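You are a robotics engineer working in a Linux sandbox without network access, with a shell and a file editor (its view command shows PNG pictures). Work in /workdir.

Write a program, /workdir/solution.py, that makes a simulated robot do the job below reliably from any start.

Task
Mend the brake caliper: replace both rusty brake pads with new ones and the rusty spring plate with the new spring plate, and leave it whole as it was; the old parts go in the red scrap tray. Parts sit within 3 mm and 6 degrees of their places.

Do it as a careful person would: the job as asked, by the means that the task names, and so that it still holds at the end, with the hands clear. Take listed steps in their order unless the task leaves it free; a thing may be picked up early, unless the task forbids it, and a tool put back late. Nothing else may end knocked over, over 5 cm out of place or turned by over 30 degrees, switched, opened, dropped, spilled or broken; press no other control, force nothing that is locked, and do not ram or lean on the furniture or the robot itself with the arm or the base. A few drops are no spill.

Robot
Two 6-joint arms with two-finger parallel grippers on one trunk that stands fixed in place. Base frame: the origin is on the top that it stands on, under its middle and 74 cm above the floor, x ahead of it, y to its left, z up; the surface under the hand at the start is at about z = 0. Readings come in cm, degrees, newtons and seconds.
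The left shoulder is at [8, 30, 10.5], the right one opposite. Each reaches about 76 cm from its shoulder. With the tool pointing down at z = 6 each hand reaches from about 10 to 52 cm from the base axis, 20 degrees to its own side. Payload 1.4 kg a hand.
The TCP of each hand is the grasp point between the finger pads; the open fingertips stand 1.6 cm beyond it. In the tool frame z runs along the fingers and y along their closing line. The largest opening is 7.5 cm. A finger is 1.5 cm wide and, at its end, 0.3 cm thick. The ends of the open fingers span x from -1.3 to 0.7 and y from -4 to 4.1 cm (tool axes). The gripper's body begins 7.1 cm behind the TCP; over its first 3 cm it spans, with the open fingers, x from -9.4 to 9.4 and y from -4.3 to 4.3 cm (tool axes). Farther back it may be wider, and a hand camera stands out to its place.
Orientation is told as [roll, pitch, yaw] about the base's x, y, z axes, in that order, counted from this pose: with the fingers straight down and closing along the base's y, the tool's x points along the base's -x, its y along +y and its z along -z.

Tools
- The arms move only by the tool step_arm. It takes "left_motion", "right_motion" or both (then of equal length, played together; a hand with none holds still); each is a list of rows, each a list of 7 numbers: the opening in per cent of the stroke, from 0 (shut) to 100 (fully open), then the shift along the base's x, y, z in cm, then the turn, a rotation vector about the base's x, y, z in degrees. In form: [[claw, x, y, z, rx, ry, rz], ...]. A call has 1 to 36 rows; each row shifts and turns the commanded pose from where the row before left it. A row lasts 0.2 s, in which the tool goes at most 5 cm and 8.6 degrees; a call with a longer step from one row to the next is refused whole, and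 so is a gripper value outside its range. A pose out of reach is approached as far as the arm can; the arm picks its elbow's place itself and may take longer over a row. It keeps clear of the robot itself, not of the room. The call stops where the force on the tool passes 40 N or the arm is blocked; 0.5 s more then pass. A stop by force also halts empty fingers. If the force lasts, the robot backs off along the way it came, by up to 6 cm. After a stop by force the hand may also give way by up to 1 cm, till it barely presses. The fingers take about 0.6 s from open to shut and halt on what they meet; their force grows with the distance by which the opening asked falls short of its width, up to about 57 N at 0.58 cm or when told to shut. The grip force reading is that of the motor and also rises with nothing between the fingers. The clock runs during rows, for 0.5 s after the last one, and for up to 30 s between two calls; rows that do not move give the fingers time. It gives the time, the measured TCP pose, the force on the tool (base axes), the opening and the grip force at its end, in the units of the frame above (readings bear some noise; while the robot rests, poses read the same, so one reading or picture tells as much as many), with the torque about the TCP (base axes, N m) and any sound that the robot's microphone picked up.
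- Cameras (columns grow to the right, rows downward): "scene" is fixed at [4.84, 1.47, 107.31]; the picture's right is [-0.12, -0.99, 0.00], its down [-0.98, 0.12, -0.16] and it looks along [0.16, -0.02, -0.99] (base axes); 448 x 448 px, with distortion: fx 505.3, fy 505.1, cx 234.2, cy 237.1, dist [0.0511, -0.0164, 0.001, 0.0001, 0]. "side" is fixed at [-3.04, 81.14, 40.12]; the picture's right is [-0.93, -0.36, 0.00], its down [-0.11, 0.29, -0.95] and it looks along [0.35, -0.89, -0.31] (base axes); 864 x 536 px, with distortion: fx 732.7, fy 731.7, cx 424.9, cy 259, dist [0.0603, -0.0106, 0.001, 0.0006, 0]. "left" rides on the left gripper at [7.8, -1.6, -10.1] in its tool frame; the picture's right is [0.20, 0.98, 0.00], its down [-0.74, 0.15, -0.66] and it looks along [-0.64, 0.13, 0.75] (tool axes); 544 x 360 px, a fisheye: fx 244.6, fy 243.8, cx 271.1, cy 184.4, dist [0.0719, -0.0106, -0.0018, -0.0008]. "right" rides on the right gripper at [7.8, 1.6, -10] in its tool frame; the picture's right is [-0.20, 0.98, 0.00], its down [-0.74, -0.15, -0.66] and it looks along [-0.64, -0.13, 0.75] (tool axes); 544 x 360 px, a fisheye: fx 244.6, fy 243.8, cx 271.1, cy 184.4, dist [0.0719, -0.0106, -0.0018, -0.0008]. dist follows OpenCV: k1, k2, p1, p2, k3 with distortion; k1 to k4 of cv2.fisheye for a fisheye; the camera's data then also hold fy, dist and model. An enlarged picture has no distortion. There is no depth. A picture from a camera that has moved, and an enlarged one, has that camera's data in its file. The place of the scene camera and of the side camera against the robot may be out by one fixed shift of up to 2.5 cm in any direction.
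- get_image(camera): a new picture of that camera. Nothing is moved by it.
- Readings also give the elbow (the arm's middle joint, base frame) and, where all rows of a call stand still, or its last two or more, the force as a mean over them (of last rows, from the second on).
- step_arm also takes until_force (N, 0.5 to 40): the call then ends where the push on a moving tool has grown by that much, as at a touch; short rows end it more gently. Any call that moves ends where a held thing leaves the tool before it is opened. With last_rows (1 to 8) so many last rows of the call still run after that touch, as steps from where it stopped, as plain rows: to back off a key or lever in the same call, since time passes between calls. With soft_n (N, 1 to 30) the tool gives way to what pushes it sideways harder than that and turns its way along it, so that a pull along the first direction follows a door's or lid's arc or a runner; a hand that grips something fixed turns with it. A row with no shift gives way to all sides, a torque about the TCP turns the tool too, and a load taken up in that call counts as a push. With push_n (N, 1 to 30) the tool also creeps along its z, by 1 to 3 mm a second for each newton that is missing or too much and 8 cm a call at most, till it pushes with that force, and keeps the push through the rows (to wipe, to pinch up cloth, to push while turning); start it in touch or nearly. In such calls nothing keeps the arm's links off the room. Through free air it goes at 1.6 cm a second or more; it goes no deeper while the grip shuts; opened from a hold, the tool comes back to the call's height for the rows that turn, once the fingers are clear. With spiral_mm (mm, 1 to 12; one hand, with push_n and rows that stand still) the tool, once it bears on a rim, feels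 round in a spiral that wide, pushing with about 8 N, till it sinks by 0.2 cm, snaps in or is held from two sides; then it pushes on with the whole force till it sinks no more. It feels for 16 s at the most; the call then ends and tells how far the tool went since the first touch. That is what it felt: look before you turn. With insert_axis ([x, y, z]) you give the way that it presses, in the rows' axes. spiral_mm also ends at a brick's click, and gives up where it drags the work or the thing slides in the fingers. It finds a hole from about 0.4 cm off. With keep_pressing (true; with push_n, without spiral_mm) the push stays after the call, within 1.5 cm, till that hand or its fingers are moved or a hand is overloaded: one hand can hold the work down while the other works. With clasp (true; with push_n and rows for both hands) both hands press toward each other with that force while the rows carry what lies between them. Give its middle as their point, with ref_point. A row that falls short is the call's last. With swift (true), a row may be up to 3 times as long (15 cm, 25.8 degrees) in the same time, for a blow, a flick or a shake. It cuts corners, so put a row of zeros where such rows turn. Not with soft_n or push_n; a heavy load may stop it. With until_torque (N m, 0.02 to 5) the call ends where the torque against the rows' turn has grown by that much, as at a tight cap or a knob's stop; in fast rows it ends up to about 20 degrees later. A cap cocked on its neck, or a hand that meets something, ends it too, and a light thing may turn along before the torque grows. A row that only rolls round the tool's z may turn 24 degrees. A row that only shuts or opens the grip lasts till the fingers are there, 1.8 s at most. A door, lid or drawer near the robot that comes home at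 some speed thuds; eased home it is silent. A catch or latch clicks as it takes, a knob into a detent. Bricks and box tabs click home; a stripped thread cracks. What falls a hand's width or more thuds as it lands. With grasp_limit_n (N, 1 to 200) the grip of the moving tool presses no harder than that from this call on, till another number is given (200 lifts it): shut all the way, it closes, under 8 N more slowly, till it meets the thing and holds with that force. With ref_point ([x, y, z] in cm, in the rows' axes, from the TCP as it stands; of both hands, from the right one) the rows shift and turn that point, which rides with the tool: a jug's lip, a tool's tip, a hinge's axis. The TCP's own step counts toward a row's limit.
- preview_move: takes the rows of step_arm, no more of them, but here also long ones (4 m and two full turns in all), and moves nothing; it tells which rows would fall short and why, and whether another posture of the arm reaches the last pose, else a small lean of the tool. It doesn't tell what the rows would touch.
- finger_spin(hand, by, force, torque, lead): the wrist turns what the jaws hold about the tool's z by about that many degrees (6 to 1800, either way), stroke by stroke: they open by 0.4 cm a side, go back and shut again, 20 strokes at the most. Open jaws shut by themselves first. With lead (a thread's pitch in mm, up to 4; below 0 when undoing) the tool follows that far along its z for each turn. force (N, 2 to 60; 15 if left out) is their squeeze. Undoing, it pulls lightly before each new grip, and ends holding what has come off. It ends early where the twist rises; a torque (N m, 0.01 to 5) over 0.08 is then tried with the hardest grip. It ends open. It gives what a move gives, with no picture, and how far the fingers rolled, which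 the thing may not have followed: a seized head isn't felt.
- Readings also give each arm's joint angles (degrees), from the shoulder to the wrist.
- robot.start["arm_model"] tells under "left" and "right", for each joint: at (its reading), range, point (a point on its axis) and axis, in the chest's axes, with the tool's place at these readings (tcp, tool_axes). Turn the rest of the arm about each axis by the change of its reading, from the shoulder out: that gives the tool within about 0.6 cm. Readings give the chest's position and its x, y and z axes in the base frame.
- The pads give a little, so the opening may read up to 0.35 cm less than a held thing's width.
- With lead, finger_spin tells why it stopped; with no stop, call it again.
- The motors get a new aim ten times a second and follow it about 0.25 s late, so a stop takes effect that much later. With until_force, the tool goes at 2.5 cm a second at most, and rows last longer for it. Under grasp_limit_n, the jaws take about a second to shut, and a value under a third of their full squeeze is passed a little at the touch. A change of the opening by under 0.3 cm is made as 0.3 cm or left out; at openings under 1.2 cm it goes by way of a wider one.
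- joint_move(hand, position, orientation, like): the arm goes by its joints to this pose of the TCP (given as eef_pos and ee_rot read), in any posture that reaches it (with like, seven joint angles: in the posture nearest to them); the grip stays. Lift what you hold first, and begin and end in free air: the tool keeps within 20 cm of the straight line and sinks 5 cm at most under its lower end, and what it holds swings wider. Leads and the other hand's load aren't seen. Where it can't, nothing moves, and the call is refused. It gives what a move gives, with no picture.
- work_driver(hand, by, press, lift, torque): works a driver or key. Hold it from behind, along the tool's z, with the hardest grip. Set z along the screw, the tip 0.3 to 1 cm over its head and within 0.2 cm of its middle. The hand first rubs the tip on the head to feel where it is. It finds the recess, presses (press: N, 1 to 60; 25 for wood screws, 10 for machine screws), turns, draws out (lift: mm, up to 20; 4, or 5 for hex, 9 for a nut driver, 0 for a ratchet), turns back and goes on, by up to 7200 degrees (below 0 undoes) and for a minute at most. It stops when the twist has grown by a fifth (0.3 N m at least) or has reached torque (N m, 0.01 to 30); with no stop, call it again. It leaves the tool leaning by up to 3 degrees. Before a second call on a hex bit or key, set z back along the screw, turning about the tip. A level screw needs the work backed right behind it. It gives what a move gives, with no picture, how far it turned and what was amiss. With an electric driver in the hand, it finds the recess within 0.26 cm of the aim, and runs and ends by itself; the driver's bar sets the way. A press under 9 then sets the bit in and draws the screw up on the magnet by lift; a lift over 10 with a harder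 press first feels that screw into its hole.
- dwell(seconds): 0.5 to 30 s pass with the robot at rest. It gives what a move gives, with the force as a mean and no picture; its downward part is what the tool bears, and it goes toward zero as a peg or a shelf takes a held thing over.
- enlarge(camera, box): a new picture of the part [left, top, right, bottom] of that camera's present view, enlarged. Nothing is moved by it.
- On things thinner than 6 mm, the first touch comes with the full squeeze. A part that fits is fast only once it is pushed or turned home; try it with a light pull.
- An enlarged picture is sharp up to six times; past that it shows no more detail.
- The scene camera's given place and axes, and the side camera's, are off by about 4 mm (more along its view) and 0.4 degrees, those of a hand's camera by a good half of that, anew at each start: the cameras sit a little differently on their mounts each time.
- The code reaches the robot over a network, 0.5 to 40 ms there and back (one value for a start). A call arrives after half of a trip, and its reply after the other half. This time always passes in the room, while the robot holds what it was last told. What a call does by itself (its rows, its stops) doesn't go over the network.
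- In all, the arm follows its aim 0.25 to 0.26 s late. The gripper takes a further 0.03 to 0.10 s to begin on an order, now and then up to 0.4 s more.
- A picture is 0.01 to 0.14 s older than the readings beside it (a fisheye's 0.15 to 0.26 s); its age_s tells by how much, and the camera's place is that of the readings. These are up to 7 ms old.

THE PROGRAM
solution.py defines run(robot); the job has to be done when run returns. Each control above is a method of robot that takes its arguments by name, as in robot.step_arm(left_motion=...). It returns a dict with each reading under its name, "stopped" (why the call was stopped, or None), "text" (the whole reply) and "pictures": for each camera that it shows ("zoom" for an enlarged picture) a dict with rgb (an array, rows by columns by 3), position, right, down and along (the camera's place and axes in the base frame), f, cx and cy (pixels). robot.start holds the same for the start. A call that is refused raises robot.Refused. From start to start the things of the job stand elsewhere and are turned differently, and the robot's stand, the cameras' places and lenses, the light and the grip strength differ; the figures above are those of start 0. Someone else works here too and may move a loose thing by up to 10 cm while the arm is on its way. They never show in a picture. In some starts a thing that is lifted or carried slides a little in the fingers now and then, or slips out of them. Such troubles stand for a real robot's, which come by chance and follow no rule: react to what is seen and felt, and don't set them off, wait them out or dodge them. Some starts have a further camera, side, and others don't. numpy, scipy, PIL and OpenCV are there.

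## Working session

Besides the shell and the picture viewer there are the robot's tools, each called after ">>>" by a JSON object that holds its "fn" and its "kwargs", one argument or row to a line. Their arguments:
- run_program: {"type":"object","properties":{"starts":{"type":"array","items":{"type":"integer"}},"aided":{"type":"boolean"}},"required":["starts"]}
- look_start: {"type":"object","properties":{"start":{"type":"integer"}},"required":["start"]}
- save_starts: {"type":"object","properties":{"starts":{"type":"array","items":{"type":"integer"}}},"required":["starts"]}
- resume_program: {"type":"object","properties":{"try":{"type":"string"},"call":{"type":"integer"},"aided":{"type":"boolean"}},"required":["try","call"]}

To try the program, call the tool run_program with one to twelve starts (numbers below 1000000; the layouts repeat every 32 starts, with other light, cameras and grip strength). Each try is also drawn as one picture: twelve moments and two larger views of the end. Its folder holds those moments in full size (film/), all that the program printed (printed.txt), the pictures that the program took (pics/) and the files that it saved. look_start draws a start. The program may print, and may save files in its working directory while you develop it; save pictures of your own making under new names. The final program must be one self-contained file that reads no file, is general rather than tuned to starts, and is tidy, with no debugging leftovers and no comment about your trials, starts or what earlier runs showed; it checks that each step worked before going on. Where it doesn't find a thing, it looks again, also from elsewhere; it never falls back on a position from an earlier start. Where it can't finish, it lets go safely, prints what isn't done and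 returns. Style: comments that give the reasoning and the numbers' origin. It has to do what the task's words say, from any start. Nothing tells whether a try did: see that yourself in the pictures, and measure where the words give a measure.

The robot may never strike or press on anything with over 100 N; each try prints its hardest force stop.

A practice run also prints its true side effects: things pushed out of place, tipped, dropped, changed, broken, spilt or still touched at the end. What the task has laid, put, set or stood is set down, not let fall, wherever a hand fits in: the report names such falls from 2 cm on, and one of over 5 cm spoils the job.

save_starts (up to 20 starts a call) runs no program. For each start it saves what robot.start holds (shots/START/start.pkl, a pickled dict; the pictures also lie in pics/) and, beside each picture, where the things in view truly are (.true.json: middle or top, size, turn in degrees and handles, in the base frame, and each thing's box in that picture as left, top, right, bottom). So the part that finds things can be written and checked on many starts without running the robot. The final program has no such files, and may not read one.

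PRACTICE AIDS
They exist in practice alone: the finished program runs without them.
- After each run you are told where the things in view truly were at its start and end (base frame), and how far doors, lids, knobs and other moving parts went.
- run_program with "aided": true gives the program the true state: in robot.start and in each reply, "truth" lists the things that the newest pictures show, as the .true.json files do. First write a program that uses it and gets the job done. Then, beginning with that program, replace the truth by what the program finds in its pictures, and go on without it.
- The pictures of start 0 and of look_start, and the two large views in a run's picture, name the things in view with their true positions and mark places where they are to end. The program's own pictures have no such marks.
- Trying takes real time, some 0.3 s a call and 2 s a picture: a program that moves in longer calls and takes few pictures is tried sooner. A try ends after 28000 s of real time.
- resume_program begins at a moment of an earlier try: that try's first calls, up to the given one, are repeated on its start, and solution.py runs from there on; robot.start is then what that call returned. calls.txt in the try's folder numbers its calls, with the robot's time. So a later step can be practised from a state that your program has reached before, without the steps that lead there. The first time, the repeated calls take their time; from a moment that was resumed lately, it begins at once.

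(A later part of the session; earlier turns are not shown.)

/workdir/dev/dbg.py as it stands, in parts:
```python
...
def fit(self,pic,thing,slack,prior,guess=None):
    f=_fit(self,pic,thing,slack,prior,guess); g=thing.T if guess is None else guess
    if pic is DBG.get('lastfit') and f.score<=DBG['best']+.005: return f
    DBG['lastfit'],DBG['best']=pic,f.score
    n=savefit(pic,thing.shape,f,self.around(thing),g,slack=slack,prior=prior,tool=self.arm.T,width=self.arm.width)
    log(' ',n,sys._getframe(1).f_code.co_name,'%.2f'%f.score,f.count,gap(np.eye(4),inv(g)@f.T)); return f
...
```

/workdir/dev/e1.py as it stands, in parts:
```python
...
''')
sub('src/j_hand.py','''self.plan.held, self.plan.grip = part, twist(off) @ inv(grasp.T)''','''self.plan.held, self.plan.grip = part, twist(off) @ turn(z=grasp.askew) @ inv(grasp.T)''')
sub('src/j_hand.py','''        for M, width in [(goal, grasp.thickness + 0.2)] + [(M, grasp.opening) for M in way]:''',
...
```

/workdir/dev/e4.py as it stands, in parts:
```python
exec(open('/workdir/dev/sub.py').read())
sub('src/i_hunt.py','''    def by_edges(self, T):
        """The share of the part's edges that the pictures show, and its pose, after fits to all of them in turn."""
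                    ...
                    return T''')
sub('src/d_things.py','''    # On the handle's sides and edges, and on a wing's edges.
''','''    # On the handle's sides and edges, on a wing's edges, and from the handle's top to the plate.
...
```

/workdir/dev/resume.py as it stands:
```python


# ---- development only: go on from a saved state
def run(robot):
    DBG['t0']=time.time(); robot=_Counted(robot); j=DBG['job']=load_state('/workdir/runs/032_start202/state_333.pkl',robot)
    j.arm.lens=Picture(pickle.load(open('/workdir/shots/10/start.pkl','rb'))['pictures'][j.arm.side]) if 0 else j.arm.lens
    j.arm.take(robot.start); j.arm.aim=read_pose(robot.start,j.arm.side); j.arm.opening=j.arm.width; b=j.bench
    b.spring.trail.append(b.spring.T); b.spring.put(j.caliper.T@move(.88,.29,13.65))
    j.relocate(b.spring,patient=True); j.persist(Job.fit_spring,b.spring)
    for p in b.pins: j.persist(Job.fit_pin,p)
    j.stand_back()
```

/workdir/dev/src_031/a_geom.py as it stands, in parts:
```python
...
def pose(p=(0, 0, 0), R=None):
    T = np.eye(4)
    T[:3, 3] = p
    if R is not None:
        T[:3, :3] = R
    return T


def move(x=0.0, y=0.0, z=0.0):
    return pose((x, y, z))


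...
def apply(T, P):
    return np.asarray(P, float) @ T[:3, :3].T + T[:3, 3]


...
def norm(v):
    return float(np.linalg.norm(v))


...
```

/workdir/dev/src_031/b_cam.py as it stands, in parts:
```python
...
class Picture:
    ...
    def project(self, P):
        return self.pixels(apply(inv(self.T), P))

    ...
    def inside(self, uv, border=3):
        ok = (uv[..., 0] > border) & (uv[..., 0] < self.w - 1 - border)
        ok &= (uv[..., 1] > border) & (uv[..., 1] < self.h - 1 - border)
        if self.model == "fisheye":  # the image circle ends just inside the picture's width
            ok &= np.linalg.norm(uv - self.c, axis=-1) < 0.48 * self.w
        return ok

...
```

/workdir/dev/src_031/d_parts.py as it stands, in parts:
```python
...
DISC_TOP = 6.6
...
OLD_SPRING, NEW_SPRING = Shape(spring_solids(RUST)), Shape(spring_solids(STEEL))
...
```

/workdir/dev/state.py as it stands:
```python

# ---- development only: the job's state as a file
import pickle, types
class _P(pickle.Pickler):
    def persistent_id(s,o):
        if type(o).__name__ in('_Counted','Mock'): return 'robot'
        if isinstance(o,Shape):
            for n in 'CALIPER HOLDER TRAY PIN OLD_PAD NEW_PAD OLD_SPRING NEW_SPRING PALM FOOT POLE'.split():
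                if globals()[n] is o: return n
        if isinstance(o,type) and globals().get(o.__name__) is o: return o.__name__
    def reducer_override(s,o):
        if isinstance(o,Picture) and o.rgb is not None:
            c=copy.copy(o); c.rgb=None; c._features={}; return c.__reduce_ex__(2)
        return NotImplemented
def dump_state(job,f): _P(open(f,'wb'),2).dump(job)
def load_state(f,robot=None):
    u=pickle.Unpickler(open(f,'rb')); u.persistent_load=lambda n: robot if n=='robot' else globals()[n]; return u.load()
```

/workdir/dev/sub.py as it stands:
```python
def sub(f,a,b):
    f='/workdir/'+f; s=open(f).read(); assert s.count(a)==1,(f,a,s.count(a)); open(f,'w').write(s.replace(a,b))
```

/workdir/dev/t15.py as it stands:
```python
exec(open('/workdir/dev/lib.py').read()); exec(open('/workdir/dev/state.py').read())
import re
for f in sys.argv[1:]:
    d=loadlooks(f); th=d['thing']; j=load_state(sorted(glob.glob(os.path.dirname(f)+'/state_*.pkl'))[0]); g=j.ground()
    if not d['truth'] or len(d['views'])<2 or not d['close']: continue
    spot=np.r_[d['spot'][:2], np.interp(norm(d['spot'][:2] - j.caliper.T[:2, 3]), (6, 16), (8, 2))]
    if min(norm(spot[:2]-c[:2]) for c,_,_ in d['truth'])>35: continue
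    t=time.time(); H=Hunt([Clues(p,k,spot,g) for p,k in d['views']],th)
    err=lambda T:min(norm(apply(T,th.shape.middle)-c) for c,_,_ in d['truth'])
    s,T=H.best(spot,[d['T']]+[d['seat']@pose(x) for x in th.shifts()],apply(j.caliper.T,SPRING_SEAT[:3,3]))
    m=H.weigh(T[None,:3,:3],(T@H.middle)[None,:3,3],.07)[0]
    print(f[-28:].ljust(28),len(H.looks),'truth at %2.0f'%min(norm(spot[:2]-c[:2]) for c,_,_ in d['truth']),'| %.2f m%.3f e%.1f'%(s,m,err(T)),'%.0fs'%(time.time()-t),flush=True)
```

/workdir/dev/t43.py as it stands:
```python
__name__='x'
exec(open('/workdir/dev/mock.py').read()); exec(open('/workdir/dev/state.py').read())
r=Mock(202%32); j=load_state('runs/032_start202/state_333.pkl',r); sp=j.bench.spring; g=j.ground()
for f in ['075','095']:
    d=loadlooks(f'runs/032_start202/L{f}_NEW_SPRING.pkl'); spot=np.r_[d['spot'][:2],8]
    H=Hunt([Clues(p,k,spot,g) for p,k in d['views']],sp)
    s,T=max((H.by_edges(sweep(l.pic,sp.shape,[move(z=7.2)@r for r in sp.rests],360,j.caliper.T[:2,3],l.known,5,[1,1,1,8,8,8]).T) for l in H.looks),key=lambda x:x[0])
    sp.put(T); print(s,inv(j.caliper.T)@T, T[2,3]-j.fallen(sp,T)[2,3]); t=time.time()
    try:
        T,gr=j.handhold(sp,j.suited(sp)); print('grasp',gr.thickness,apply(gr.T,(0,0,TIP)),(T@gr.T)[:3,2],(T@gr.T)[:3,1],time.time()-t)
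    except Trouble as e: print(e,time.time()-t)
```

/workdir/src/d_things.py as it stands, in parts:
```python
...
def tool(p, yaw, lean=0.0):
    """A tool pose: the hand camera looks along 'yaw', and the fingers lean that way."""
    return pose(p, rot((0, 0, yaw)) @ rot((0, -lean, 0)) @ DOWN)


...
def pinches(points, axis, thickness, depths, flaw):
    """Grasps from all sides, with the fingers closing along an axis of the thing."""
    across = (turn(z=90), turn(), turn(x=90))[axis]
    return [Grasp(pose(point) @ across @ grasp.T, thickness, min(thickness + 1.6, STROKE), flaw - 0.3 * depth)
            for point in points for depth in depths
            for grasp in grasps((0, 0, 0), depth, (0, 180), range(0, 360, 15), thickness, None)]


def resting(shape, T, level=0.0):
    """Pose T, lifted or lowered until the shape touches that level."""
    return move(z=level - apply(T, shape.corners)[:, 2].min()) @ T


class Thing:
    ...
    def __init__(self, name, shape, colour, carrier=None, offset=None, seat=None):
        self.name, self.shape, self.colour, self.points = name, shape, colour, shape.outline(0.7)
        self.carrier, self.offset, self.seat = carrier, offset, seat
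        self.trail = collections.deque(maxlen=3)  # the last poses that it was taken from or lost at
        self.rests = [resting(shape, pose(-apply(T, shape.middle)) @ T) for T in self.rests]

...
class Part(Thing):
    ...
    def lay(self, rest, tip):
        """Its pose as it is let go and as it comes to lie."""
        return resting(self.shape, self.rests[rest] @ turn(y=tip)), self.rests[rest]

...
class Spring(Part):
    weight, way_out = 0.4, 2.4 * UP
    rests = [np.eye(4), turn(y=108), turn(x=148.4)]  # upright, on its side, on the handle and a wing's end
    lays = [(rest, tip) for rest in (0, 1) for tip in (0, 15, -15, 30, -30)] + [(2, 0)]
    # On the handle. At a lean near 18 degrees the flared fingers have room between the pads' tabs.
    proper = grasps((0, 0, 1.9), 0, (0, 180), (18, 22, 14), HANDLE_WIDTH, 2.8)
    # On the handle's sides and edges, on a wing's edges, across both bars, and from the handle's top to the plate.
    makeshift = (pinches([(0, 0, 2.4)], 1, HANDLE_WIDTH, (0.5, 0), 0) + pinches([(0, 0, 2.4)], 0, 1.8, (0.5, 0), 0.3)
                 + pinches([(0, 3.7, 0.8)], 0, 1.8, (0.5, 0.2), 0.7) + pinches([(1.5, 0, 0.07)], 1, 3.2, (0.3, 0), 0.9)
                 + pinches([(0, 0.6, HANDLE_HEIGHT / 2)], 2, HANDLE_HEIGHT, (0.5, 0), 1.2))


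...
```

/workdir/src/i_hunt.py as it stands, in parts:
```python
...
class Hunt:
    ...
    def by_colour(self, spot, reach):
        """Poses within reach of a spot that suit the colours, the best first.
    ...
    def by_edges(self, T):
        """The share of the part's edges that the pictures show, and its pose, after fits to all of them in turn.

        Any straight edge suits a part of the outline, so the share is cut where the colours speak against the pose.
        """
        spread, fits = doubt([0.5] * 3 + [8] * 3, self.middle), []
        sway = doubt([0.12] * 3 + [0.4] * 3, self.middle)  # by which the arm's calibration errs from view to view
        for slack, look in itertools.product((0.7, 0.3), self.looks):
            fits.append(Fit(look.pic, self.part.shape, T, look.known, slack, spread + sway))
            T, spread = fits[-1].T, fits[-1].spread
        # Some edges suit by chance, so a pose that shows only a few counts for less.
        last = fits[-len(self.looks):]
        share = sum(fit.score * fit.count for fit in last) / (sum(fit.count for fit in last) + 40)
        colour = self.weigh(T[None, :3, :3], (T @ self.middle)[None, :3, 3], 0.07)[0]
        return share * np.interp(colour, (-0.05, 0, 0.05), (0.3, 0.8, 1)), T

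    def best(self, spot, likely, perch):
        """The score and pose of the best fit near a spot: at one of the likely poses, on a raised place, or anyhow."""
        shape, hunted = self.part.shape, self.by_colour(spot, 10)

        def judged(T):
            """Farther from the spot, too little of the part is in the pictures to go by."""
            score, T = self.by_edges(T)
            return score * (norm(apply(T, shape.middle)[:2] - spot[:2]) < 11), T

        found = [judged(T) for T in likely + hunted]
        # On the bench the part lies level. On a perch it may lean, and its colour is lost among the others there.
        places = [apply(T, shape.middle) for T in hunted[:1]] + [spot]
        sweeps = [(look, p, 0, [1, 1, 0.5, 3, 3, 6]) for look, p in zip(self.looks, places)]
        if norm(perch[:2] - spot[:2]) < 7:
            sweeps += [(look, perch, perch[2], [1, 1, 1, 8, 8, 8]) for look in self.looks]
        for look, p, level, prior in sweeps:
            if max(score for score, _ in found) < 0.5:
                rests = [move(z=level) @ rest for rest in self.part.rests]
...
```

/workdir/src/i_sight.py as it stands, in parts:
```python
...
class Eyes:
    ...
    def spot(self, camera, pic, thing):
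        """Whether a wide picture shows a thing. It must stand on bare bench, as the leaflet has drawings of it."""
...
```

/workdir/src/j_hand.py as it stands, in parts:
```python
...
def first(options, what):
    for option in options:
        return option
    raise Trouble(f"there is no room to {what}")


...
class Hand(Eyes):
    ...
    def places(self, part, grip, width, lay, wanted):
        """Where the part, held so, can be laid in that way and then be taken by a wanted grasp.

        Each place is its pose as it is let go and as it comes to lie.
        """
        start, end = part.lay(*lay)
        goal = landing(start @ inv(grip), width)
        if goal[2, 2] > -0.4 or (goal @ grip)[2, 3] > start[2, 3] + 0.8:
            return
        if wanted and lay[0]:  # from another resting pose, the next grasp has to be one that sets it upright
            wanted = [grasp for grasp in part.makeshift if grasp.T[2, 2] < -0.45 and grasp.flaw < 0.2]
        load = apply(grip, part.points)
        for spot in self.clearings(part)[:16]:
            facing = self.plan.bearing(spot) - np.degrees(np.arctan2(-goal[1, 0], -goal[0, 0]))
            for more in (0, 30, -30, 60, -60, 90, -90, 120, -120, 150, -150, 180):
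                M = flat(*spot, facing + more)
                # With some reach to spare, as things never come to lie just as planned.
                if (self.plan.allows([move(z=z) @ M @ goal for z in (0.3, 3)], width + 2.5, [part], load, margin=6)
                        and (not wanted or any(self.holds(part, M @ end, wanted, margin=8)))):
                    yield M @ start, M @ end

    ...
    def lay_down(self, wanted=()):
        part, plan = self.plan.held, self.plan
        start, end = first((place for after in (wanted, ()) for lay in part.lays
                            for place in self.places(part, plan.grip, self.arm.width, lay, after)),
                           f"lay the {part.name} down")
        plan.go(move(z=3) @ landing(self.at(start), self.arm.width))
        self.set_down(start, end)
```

View /workdir/dev/m.png

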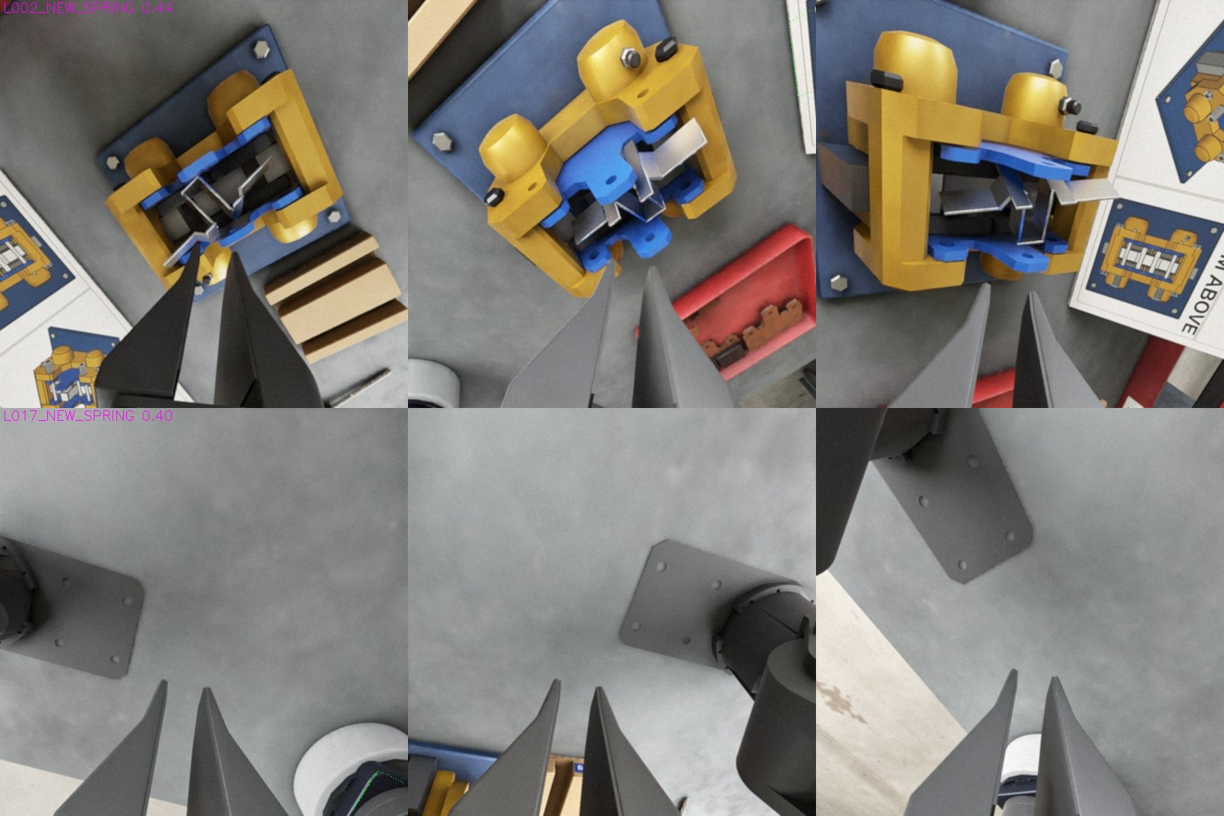

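```bash
cd /workdir; cat > /tmp/e.py <<'E'
exec(open('/workdir/dev/sub.py').read())
sub('src/i_hunt.py','''        shape, hunted = self.part.shape, self.by_colour(spot, 10)

        def judged(T):
            """Farther from the spot, too little of the part is in the pictures to go by."""
            score, T = self.by_edges(T)
            return score * (norm(apply(T, shape.middle)[:2] - spot[:2]) < 11), T

''','''        shape, hunted = self.part.shape, self.by_colour(spot, 10)
''')
s=open('src/i_hunt.py').read().replace('judged(','self.by_edges('); open('src/i_hunt.py','w').write(s)
sub('src/i_hunt.py','''        # Some edges suit by chance, so a pose that shows only a few counts for less.
        last = fits[-len(self.looks):]
        share = sum(fit.score * fit.count for fit in last) / (sum(fit.count for fit in last) + 40)
''','''        # Some edges suit by chance, so a pose that shows only a few counts for less, and in one picture for nothing.
        last = fits[-len(self.looks):]
        share = sum(fit.score * fit.count for fit in last) / (sum(fit.count for fit in last) + 40)
        share *= sum(pic.inside(pic.project(apply(T, self.part.points))).mean() > 0.5
                     for look in self.looks for pic in [look.pic]) > 1
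''')
E
python3 /tmp/e.py; sed -i 's/>35: continue/>float(os.environ.get("FAR",35)): continue/' dev/t15.py
ls runs/03[23]_start*/L*.pkl | grep -v 032_start202 > /tmp/l1.txt; ls runs/032_start202/L{075,092,095,114,190,229}*.pkl runs/029_start*/L*.pkl | head -60 >> /tmp/l1.txt; wc -l /tmp/l1.txt
(FAR=99 OMP_NUM_THREADS=1 python3 dev/t15.py $(sed -n '1~2p' /tmp/l1.txt) > /tmp/h1.txt 2>&1 &); FAR=99 OMP_NUM_THREADS=1 timeout 560 python3 dev/t15.py $(sed -n '2~2p' /tmp/l1.txt) > /tmp/h2.txt 2>&1; cat /tmp/h1.txt /tmp/h2.txt | sort -t'|' -k2
```

```text
79 /tmp/l1.txt
                                                ~~~~~~~~~~~~~~~~~~~~~~~~~~~~~~~~~~~~~~~~~~~~~~~~~~~~^^^
    d=loadlooks(f); th=d['thing']; j=load_state(sorted(glob.glob(os.path.dirname(f)+'/state_*.pkl'))[0]); g=j.ground()
  File "/workdir/dev/t15.py", line 4, in <module>
IndexError: list index out of range
Traceback (most recent call last):
start196/L079_NEW_SPRING.pkl 3 truth at  0 | 0.37 m-0.023 e0.3 46s
start199/L103_NEW_SPRING.pkl 3 truth at  0 | 0.46 m-0.012 e0.6 42s
32_start193/L106_NEW_PAD.pkl 3 truth at  4 | 0.52 m0.031 e2.0 11s
32_start214/L062_NEW_PAD.pkl 3 truth at  2 | 0.57 m0.069 e1.0 13s
32_start214/L056_NEW_PAD.pkl 3 truth at  1 | 0.58 m0.082 e1.0 11s
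32_start199/L079_NEW_PAD.pkl 3 truth at  0 | 0.60 m0.043 e0.4 7s
32_start199/L063_NEW_PAD.pkl 3 truth at  1 | 0.64 m0.203 e0.4 8s
32_start199/L055_NEW_PAD.pkl 3 truth at  7 | 0.65 m0.217 e0.4 8s
start193/L115_NEW_SPRING.pkl 3 truth at  4 | 0.67 m0.098 e2.1 6s
```

```bash
cd /workdir; pkill -f t15.py; cp runs/032_start202/state_333.pkl runs/033_start202/; ls runs/033_start*/L*.pkl runs/032_start202/L{075,092,095,114,190,229}*.pkl > /tmp/l1.txt;  ls runs/029_start*/L*.pkl | shuf --random-source=solution.py | head -36 >> /tmp/l1.txt
(FAR=99 OMP_NUM_THREADS=1 timeout 560 python3 dev/t15.py $(sed -n '1~2p' /tmp/l1.txt) > /tmp/h1.txt 2>&1 &); FAR=99 OMP_NUM_THREADS=1 timeout 560 python3 dev/t15.py $(sed -n '2~2p' /tmp/l1.txt) > /tmp/h2.txt 2>&1; cat /tmp/h1.txt /tmp/h2.txt | sort -t'|' -k2
```

```text
start202/L014_NEW_SPRING.pkl 3 truth at 41 | 0.02 m-0.024 e35.7 19s
029_start30/L240_NEW_PAD.pkl 3 truth at 19 | 0.04 m-0.022 e10.1 24s
start202/L229_NEW_SPRING.pkl 3 truth at 30 | 0.04 m-0.087 e31.3 18s
_start22/L145_NEW_SPRING.pkl 3 truth at 23 | 0.04 m-0.135 e19.3 25s
029_start30/L200_NEW_PAD.pkl 3 truth at 13 | 0.04 m-0.140 e8.6 29s
029_start20/L237_NEW_PAD.pkl 3 truth at 18 | 0.07 m-0.074 e15.7 49s
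029_start20/L241_NEW_PAD.pkl 3 truth at 24 | 0.07 m-0.168 e36.6 27s
start202/L190_NEW_SPRING.pkl 3 truth at 14 | 0.07 m-0.195 e12.6 31s
029_start20/L163_NEW_PAD.pkl 3 truth at 23 | 0.07 m-0.205 e35.8 43s
start202/L011_NEW_SPRING.pkl 3 truth at 26 | 0.10 m0.010 e28.6 27s
/029_start3/L176_NEW_PAD.pkl 3 truth at 20 | 0.13 m-0.030 e19.4 56s
/029_start3/L214_NEW_PAD.pkl 3 truth at 23 | 0.14 m-0.068 e19.5 46s
029_start20/L127_NEW_PAD.pkl 3 truth at 16 | 0.15 m-0.011 e20.0 27s
029_start15/L084_NEW_PAD.pkl 3 truth at 13 | 0.17 m-0.095 e10.5 46s
_start22/L143_NEW_SPRING.pkl 3 truth at 30 | 0.18 m-0.000 e31.8 25s
029_start20/L155_NEW_PAD.pkl 3 truth at  8 | 0.18 m-0.048 e13.8 26s
start202/L017_NEW_SPRING.pkl 3 truth at 27 | 0.19 m0.006 e30.8 16s
start202/L008_NEW_SPRING.pkl 3 truth at 23 | 0.20 m0.000 e19.4 26s
start202/L016_NEW_SPRING.pkl 3 truth at 28 | 0.21 m0.067 e31.9 18s
start202/L092_NEW_SPRING.pkl 3 truth at 14 | 0.22 m0.001 e17.0 24s
runs/029_start5/L040_PIN.pkl 3 truth at 14 | 0.24 m0.054 e15.8 12s
start202/L012_NEW_SPRING.pkl 3 truth at 12 | 0.25 m-0.001 e18.6 25s
start202/L114_NEW_SPRING.pkl 3 truth at 15 | 0.29 m0.022 e18.4 18s
start202/L002_NEW_SPRING.pkl 3 truth at  2 | 0.30 m-0.014 e1.0 45s
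start202/L075_NEW_SPRING.pkl 3 truth at  2 | 0.36 m-0.003 e1.1 42s
start202/L095_NEW_SPRING.pkl 3 truth at  3 | 0.39 m0.012 e0.9 46s
/029_start5/L170_NEW_PAD.pkl 3 truth at  8 | 0.46 m0.061 e0.7 42s
/029_start5/L268_NEW_PAD.pkl 3 truth at  3 | 0.47 m0.077 e0.8 56s
/029_start5/L147_NEW_PAD.pkl 3 truth at  5 | 0.47 m0.086 e0.8 54s
/029_start5/L120_NEW_PAD.pkl 3 truth at  1 | 0.48 m0.082 e0.8 59s
/029_start5/L101_OLD_PAD.pkl 3 truth at  1 | 0.49 m0.052 e1.1 32s
029_start30/L129_OLD_PAD.pkl 3 truth at  9 | 0.49 m0.056 e0.4 35s
_start22/L059_OLD_SPRING.pkl 3 truth at 11 | 0.51 m0.166 e0.7 9s
029_start15/L058_OLD_PAD.pkl 3 truth at  1 | 0.69 m0.195 e0.7 6s
runs/029_start3/L045_PIN.pkl 3 truth at  3 | 0.70 m0.210 e1.0 5s
```

```bash
cd /workdir; cat > /tmp/e.py <<'E'
exec(open('/workdir/dev/sub.py').read())
sub('src/i_hunt.py','''        return share * np.interp(colour''','''        if self.part.shape is NEW_SPRING and T[2, 3] > DISC_TOP:  # on the caliper it mirrors the colours around it
            colour += 0.03
        return share * np.interp(colour''')
E
python3 /tmp/e.py; dev/mk.sh src/*.py dev/state.py dev/dbg.py dev/resume.py
```

```text
(no output)
```

>>> {"fn": "resume_program", "kwargs": {
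  "try": "032_start202",
  "call": 352,
  "aided": true
}}

```text
start 202: the program crashed; ended at 573 s after 47 calls; force stops 0; side effects: bp spring is still touched; picture: runs/034_start202/film.png
truly, at the start (base frame, cm): new blue brake pad middle [27.3, 19.6, 4.8], turned -87.0 degrees; new blue brake pad middle [27.1, 25.2, 4.8], turned 93.0 degrees; new spring plate middle [42.1, 47.3, 1.7], turned 105.0 degrees; pad pin middle [27.7, 6.1, 8.4], turned -90.0 degrees; pad pin middle [35.3, 6.1, 8.4], turned -90.0 degrees; rusty brake pad middle [31.5, 5.2, 7.2], turned -90.0 degrees; rusty brake pad middle [31.5, 8.8, 7.2], turned 90.0 degrees; rusty spring plate middle [31.5, 7.0, 8.9], turned -90.0 degrees; red scrap tray inside top [35.0, -24.5, 0.4], turned -90.0 degrees; red scrap tray middle [35.0, -24.5, 1.8], turned -90.0 degrees; pad holder middle [27.2, 22.4, 1.2], turned -87.0 degrees; leaflet middle [58.4, 15.1, 13.3], turned -89.0 degrees; caliper brush middle [62.9, -35.5, 1.9], turned -81.0 degrees; pad paste tub middle [66.0, 49.0, 2.8], turned -102.0 degrees; caliper cleaner aerosol middle [67.0, 62.0, 10.0], turned -82.0 degrees
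truly, at the end (base frame, cm): new blue brake pad middle [31.5, 5.2, 7.2], turned -90.0 degrees; new blue brake pad middle [31.4, 8.8, 7.2], turned 90.0 degrees; new spring plate middle [32.7, 6.8, 14.8], turned 56.0 degrees; pad pin middle [30.0, 35.9, 0.5], turned 102.0 degrees; pad pin middle [9.2, 54.0, 0.5], turned -3.0 degrees; rusty brake pad middle [40.2, -30.0, 1.2], turned -92.0 degrees; rusty brake pad middle [29.7, -30.1, 1.2], turned 88.0 degrees; rusty spring plate middle [29.5, -17.1, 2.1], turned -95.0 degrees; red scrap tray inside top [35.0, -24.5, 0.4], turned -90.0 degrees; pad holder middle [27.2, 22.4, 1.2], turned -87.0 degrees; leaflet middle [58.4, 15.1, 13.3], turned -89.0 degrees; red scrap tray middle [35.0, -24.5, 1.8], turned -90.0 degrees
Traceback (most recent call last):
  File "solution.py", line 2451, in run
    j.relocate(b.spring,patient=True); j.persist(Job.fit_spring,b.spring)
                                       ~~~~~~~~~^^^^^^^^^^^^^^^^^^^^^^^^^
  File "solution.py", line 2408, in persist
    return _persist(self,step,part,*a)
  File "solution.py", line 2231, in persist
    return step(self, part)
  File "solution.py", line 2388, in g
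    r=f(self,*a,**k)
  File "solution.py", line 2048, in fit_spring
    self.fetch(spring)
    ~~~~~~~~~~^^^^^^^^
  File "solution.py", line 1979, in fetch
    self.lay_down(wanted)
    ~~~~~~~~~~~~~^^^^^^^^
  File "solution.py", line 2388, in g
    r=f(self,*a,**k)
  File "solution.py", line 1909, in lay_down
    start, end = first((place for after in (wanted, ()) for lay in part.lays
                 ~~~~~^^^^^^^^^^^^^^^^^^^^^^^^^^^^^^^^^^^^^^^^^^^^^^^^^^^^^^
  File "solution.py", line 1745, in first
    raise Trouble(f"there is no room to {what}")
<run_path>.Trouble: there is no room to lay the new spring plate down
```

```bash
cd /workdir; cut -c1-190 runs/034_start202/log.txt | head -50
```

```text
===== relocate new spring plate #0 0s
    reaches   travel T [-2.22  0.9  17.34] e [-0.29 -0.18 -0.22] [-0.1  0.   0.1] f [-1. -2.  0.] w 1.5  #1
  f001_HOLDER sight 0.63 781 [-0.02 -0.03  0.11  0.18 -0.81 -0.16]
    reaches   travel T [-1.46 -2.3  17.48] e [ 0.03 -0.13  0.08] [ 0.1  0.6 -0. ] f [3. 4. 4.] w 1.5  #5
    reaches   travel T [ 2.27 -5.6  16.07] e [ 0.12 -0.14 -0.02] [-0.6  0.1 -0. ] f [-4. -0. -2.] w 1.5  #8
  L002_NEW_SPRING close [31.05  5.62  9.85] 3 truth [([32.3, 7.0, 9.1], 55.0, 106)]
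     agree 0.41 [31.55  6.43  8.94] up [-0.91  0.32 -0.27] apart 0.53 44s
  -> [('new spring plate', [31.1, 8.0, 9.4], -53)] [[0.1, -0.3, -1.9], [-1.1, 0.2, -1.6]]
===== fit_spring new spring plate #10 63s
===== pick new spring plate  #10 63s
  hold makeshift 3.2 tip [1.21 0.   0.15] dir [-0.97  0.    0.26] world dir [ 0.31  0.09 -0.95] x [-0.22  0.98  0.02] 4s
    reaches   travel T [-0.71 -1.82 16.06] e [-0.24  0.07 -0.16] [-0.1  0.2 -0.1] f [-2. -1. -3.] w 4.79  #11
  f003_NEW_SPRING sight 0.44 654 [ 0.   -0.06  0.04  0.31  0.18  0.19]
    settle    glide  T [-0.62 -1.31 14.5 ] e [-0.03 -0.09  0.06] [-0.3  0.1  0.2] f [ 0. -1.  3.] w 4.79  #14
    close_on  push   T [-0.75 -0.96 13.37] e [-0.05 -0.1   0.14] [-0.   0.1 -0. ] f [ 0. -1.  3.] w 4.79  #15
    close_on  push   T [-0.93 -0.43 12.21] e [-0.16 -0.02  0.24] [0.1 0.1 0.2] f [-1. -2.  1.] w 4.79  #16
    pick      lift   H [-1.5   0.56 10.32] e [-0.01  0.07  0.09] [ 0.1 -0.2  0.1] f [-1. -1. -3.] w 3.08  #18
    pick      lift   H [-1.51  0.51 11.12] e [-0.02  0.02  0.1 ] [-0.  -0.2  0.1] f [-4. -4. -4.] w 3.08  #19
    pick      lift   H [-1.41  0.61 12.02] e [0.07 0.12 0.21] [ 0.1 -0.3  0.1] f [-7. -4. -3.] w 3.08  #20
    pick      lift   H [-1.47  0.53 12.57] e [ 0.02  0.04 -0.03] [ 0.1 -0.2  0. ] f [-4. -0. -5.] w 3.08  #21
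    pick      lift   H [-1.36  0.62 13.43] e [0.12 0.12 0.05] [ 0.2 -0.4  0. ] f [-6. -5. -4.] w 3.08  #22
    pick      lift   H [-1.31  0.62 14.18] e [0.17 0.12 0.02] [ 0.2 -0.4  0. ] f [-7. -4. -4.] w 3.08  #23
    pick      lift   H [-1.37  0.55 14.95] e [0.11 0.05 0.  ] [ 0.2 -0.4  0. ] f [-6. -3. -4.] w 3.08  #24
  f004_NEW_SPRING <genexpr> 0.42 769 [-0.12  0.04  0.13 -0.19  0.2  -0.08]
  f005_NEW_SPRING <genexpr> 0.43 766 [ 0.04  0.04  0.72 -0.2  14.55 -0.01]
  grip change [-0.19 -0.03  0.18  0.09  1.45  0.17]
===== lay_down  #26 102s
TROUBLE there is no room to lay the new spring plate down @fetch,g,lay_down,first #26
===== withdraw #26 102s
    withdraw  glide  H [-1.31  0.62 14.8 ] e [0.04 0.03 0.02] [ 0.1 -0.   0.1] f [-3. -2. -3.] w 3.08  #27
===== fit_spring new spring plate #27 105s
  f006_NEW_SPRING <genexpr> 0.47 800 [ 0.05  0.01 -0.05 -0.12  0.57 -0.05]
  grip change [ 0.06 -0.   -0.06  0.09 -0.51  0.1 ]
===== lay_down  #29 109s
TROUBLE there is no room to lay the new spring plate down @fetch,g,lay_down,first #29
===== withdraw #29 109s
    withdraw  glide  H [-1.2   0.77 14.94] e [0.13 0.13 0.07] [ 0.2 -0.3 -0. ] f [-6. -4. -4.] w 3.08  #30
===== fit_spring new spring plate #30 113s
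  f007_NEW_SPRING <genexpr> 0.49 799 [-0.    0.    0.   -0.09  0.07  0.  ]
  grip change [-0.    0.    0.01  0.03 -0.02  0.09]
===== lay_down  #32 117s
TROUBLE there is no room to lay the new spring plate down @fetch,g,lay_down,first #32
===== withdraw #32 117s
    withdraw  glide  H [-1.24  0.81 14.95] e [-0.02  0.02 -0.02] [-0.   0.   0.1] f [3. 3. 3.] w 3.08  #33
  f008_NEW_SPRING <genexpr> 0.49 804 [ 0.   -0.   -0.   -0.07  0.05 -0.01]
  grip change [ 0.    0.   -0.    0.02 -0.05  0.06]
===== lay_down  #35 125s
TROUBLE there is no room to lay the new spring plate down @persist,g,lay_down,first #35
===== withdraw #35 125s
    withdraw  glide  H [-1.25  0.81 14.95] e [ 0.02 -0.   -0.04] [-0.  0.  0.] f [2. 1. 1.] w 3.08  #36
```

```bash
cd /workdir; cat > /tmp/e.py <<'E'
exec(open('/workdir/dev/sub.py').read())
sub('src/d_things.py','''                 + pinches([(0, 3.7, 0.8)], 0, 1.8, (0.5, 0.2), 0.7) + pinches([(1.5, 0, 0.07)], 1, 3.2, (0.3, 0), 0.9)
''','''                 + pinches([(0, 3.7, 0.8)], 0, 1.8, (0.5, 0.2), 0.7)
                 + pinches([(-1.5, 0, 0.07)], 1, 3.2, (0.3, 0), 0.9)
''')
sub('src/d_things.py','''def resting(shape, T, level=0.0):
    """Pose T, lifted or lowered until the shape touches that level."""
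    return move(z=level - apply(T, shape.corners)[:, 2].min()) @ T
''','''def resting(shape, T):
    """Pose T, shifted until the shape touches the bench, with its middle over the origin."""
    return move(*-apply(T, shape.middle)[:2], -apply(T, shape.corners)[:, 2].min()) @ T
''')
sub('src/d_things.py','''[resting(shape, pose(-apply(T, shape.middle)) @ T) for T in self.rests]''','''[resting(shape, T) for T in self.rests]''')
E
grep -n "resting(" src/*.py
```

```text
src/d_things.py:31:def resting(shape, T, level=0.0):
src/d_things.py:46:        self.rests = [resting(shape, pose(-apply(T, shape.middle)) @ T) for T in self.rests]
src/d_things.py:79:        return resting(self.shape, self.rests[rest] @ turn(y=tip)), self.rests[rest]
```

```bash
cd /workdir; cat > /tmp/e.py <<'E'
exec(open('/workdir/dev/sub.py').read())
sub('src/d_things.py','''                 + pinches([(0, 3.7, 0.8)], 0, 1.8, (0.5, 0.2), 0.7) + pinches([(1.5, 0, 0.07)], 1, 3.2, (0.3, 0), 0.9)
''','''                 + pinches([(0, 3.7, 0.8)], 0, 1.8, (0.5, 0.2), 0.7)
                 + pinches([(-1.5, 0, 0.07)], 1, 3.2, (0.3, 0), 0.9)
''')
sub('src/d_things.py','''def resting(shape, T, level=0.0):
    """Pose T, lifted or lowered until the shape touches that level."""
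    return move(z=level - apply(T, shape.corners)[:, 2].min()) @ T
''','''def resting(shape, T):
    """Pose T, lifted or lowered until the shape touches the bench."""
    return move(z=-apply(T, shape.corners)[:, 2].min()) @ T


def centred(shape, T):
    """Pose T, shifted until the shape touches the bench with its middle over the origin."""
    return resting(shape, pose(-apply(T, shape.middle)) @ T)
''')
sub('src/d_things.py','''[resting(shape, pose(-apply(T, shape.middle)) @ T) for T in self.rests]''','''[centred(shape, T) for T in self.rests]''')
sub('src/j_hand.py','''        """Where the part, held so, can be laid in that way and then be taken by a wanted grasp.

        Each place is its pose as it is let go and as it comes to lie.
        """
        start, end = part.lay(*lay)
''','''        """Where the part, held so, can be laid in that way, or just as it is, and then be taken by a wanted grasp.

        Each place is its pose as it is let go and as it comes to lie.
        """
        start, end = part.lay(*lay) if lay else [centred(part.shape, tool((0, 0, 0), 0, 10) @ grip)] * 2
''')
sub('src/j_hand.py','''        part, plan = self.plan.held, self.plan
        start, end = first((place for after in (wanted, ()) for lay in part.lays
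                            for place in self.places(part, plan.grip, self.arm.width, lay, after)),
                           f"lay the {part.name} down")
''','''        """Set the held part on the bench: ready for a wanted grasp, else in any resting pose, else anyhow."""
        part, plan = self.plan.held, self.plan
        ways = [(lay, after) for after in (wanted, ()) for lay in part.lays] + [(None, ())]
        start, end = first((place for way in ways for place in self.places(part, plan.grip, self.arm.width, *way)),
                           f"lay the {part.name} down")
''')
E
python3 /tmp/e.py; python3 dev/t43.py; dev/mk.sh src/*.py dev/state.py dev/dbg.py dev/resume.py
```

```text
0.423434778773097 [[-0.34 -0.2   0.92 -1.43]
 [ 0.24  0.93  0.29  0.18]
 [-0.91  0.32 -0.27  9.47]
 [ 0.    0.    0.    1.  ]] 0.0
grasp 3.2 [-1.21  0.    0.15] [ 0.31  0.09 -0.95] [0.93 0.2  0.32] 1.1426711082458496
0.4493139129576155 [[-0.45 -0.38  0.81 -0.9 ]
 [ 0.03  0.9   0.44  1.06]
 [-0.89  0.23 -0.39  9.47]
 [ 0.    0.    0.    1.  ]] 0.0
grasp 3.2 [-1.5   0.    0.07] [ 0.33 -0.25 -0.91] [0.9  0.38 0.23] 31.69154953956604
```

>>> {"fn": "resume_program", "kwargs": {
  "try": "032_start202",
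  "call": 352,
  "aided": true
}}

```text
start 202: the program ran to its end; ended at 763 s after 210 calls; force stops 0; side effects: none; picture: runs/035_start202/film.png
truly, at the start (base frame, cm): new blue brake pad middle [27.3, 19.6, 4.8], turned -87.0 degrees; new blue brake pad middle [27.1, 25.2, 4.8], turned 93.0 degrees; new spring plate middle [42.1, 47.3, 1.7], turned 105.0 degrees; pad pin middle [27.7, 6.1, 8.4], turned -90.0 degrees; pad pin middle [35.3, 6.1, 8.4], turned -90.0 degrees; rusty brake pad middle [31.5, 5.2, 7.2], turned -90.0 degrees; rusty brake pad middle [31.5, 8.8, 7.2], turned 90.0 degrees; rusty spring plate middle [31.5, 7.0, 8.9], turned -90.0 degrees; red scrap tray inside top [35.0, -24.5, 0.4], turned -90.0 degrees; red scrap tray middle [35.0, -24.5, 1.8], turned -90.0 degrees; pad holder middle [27.2, 22.4, 1.2], turned -87.0 degrees; leaflet middle [58.4, 15.1, 13.3], turned -89.0 degrees; caliper brush middle [62.9, -35.5, 1.9], turned -81.0 degrees; pad paste tub middle [66.0, 49.0, 2.8], turned -102.0 degrees; caliper cleaner aerosol middle [67.0, 62.0, 10.0], turned -82.0 degrees
truly, at the end (base frame, cm): new blue brake pad middle [31.5, 5.2, 7.2], turned -90.0 degrees; new blue brake pad middle [31.4, 8.8, 7.2], turned 90.0 degrees; new spring plate middle [31.6, 7.0, 8.9], turned -90.0 degrees; pad pin middle [27.7, 6.1, 8.4], turned 0.0 degrees; pad pin middle [35.3, 6.1, 8.4], turned -179.0 degrees; rusty brake pad middle [40.2, -30.0, 1.2], turned -92.0 degrees; rusty brake pad middle [29.7, -30.1, 1.2], turned 88.0 degrees; rusty spring plate middle [29.5, -17.1, 2.1], turned -95.0 degrees; red scrap tray inside top [35.0, -24.5, 0.4], turned -90.0 degrees; pad holder middle [27.2, 22.4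, 1.2], turned -87.0 degrees; red scrap tray middle [35.0, -24.5, 1.8], turned -90.0 degrees
```

```bash
cd /workdir; ls; wc -l src/*.py; cat dev/mk.sh
```

```text
__pycache__
dev
pics
runs
shots
solution.py
src
start0
    96 src/a_geom.py
   110 src/b_cam.py
   113 src/c_shape.py
   100 src/d_parts.py
   161 src/d_things.py
   149 src/e_track.py
    66 src/f_chain.py
   223 src/g_arm.py
   190 src/h_plan.py
    87 src/i_find.py
   173 src/i_hunt.py
   275 src/i_sight.py
   179 src/j_hand.py
   370 src/k_job.py
  2292 total
#!/bin/bash
cd /workdir; cat "$@" > solution.py; python3 -m py_compile solution.py
```

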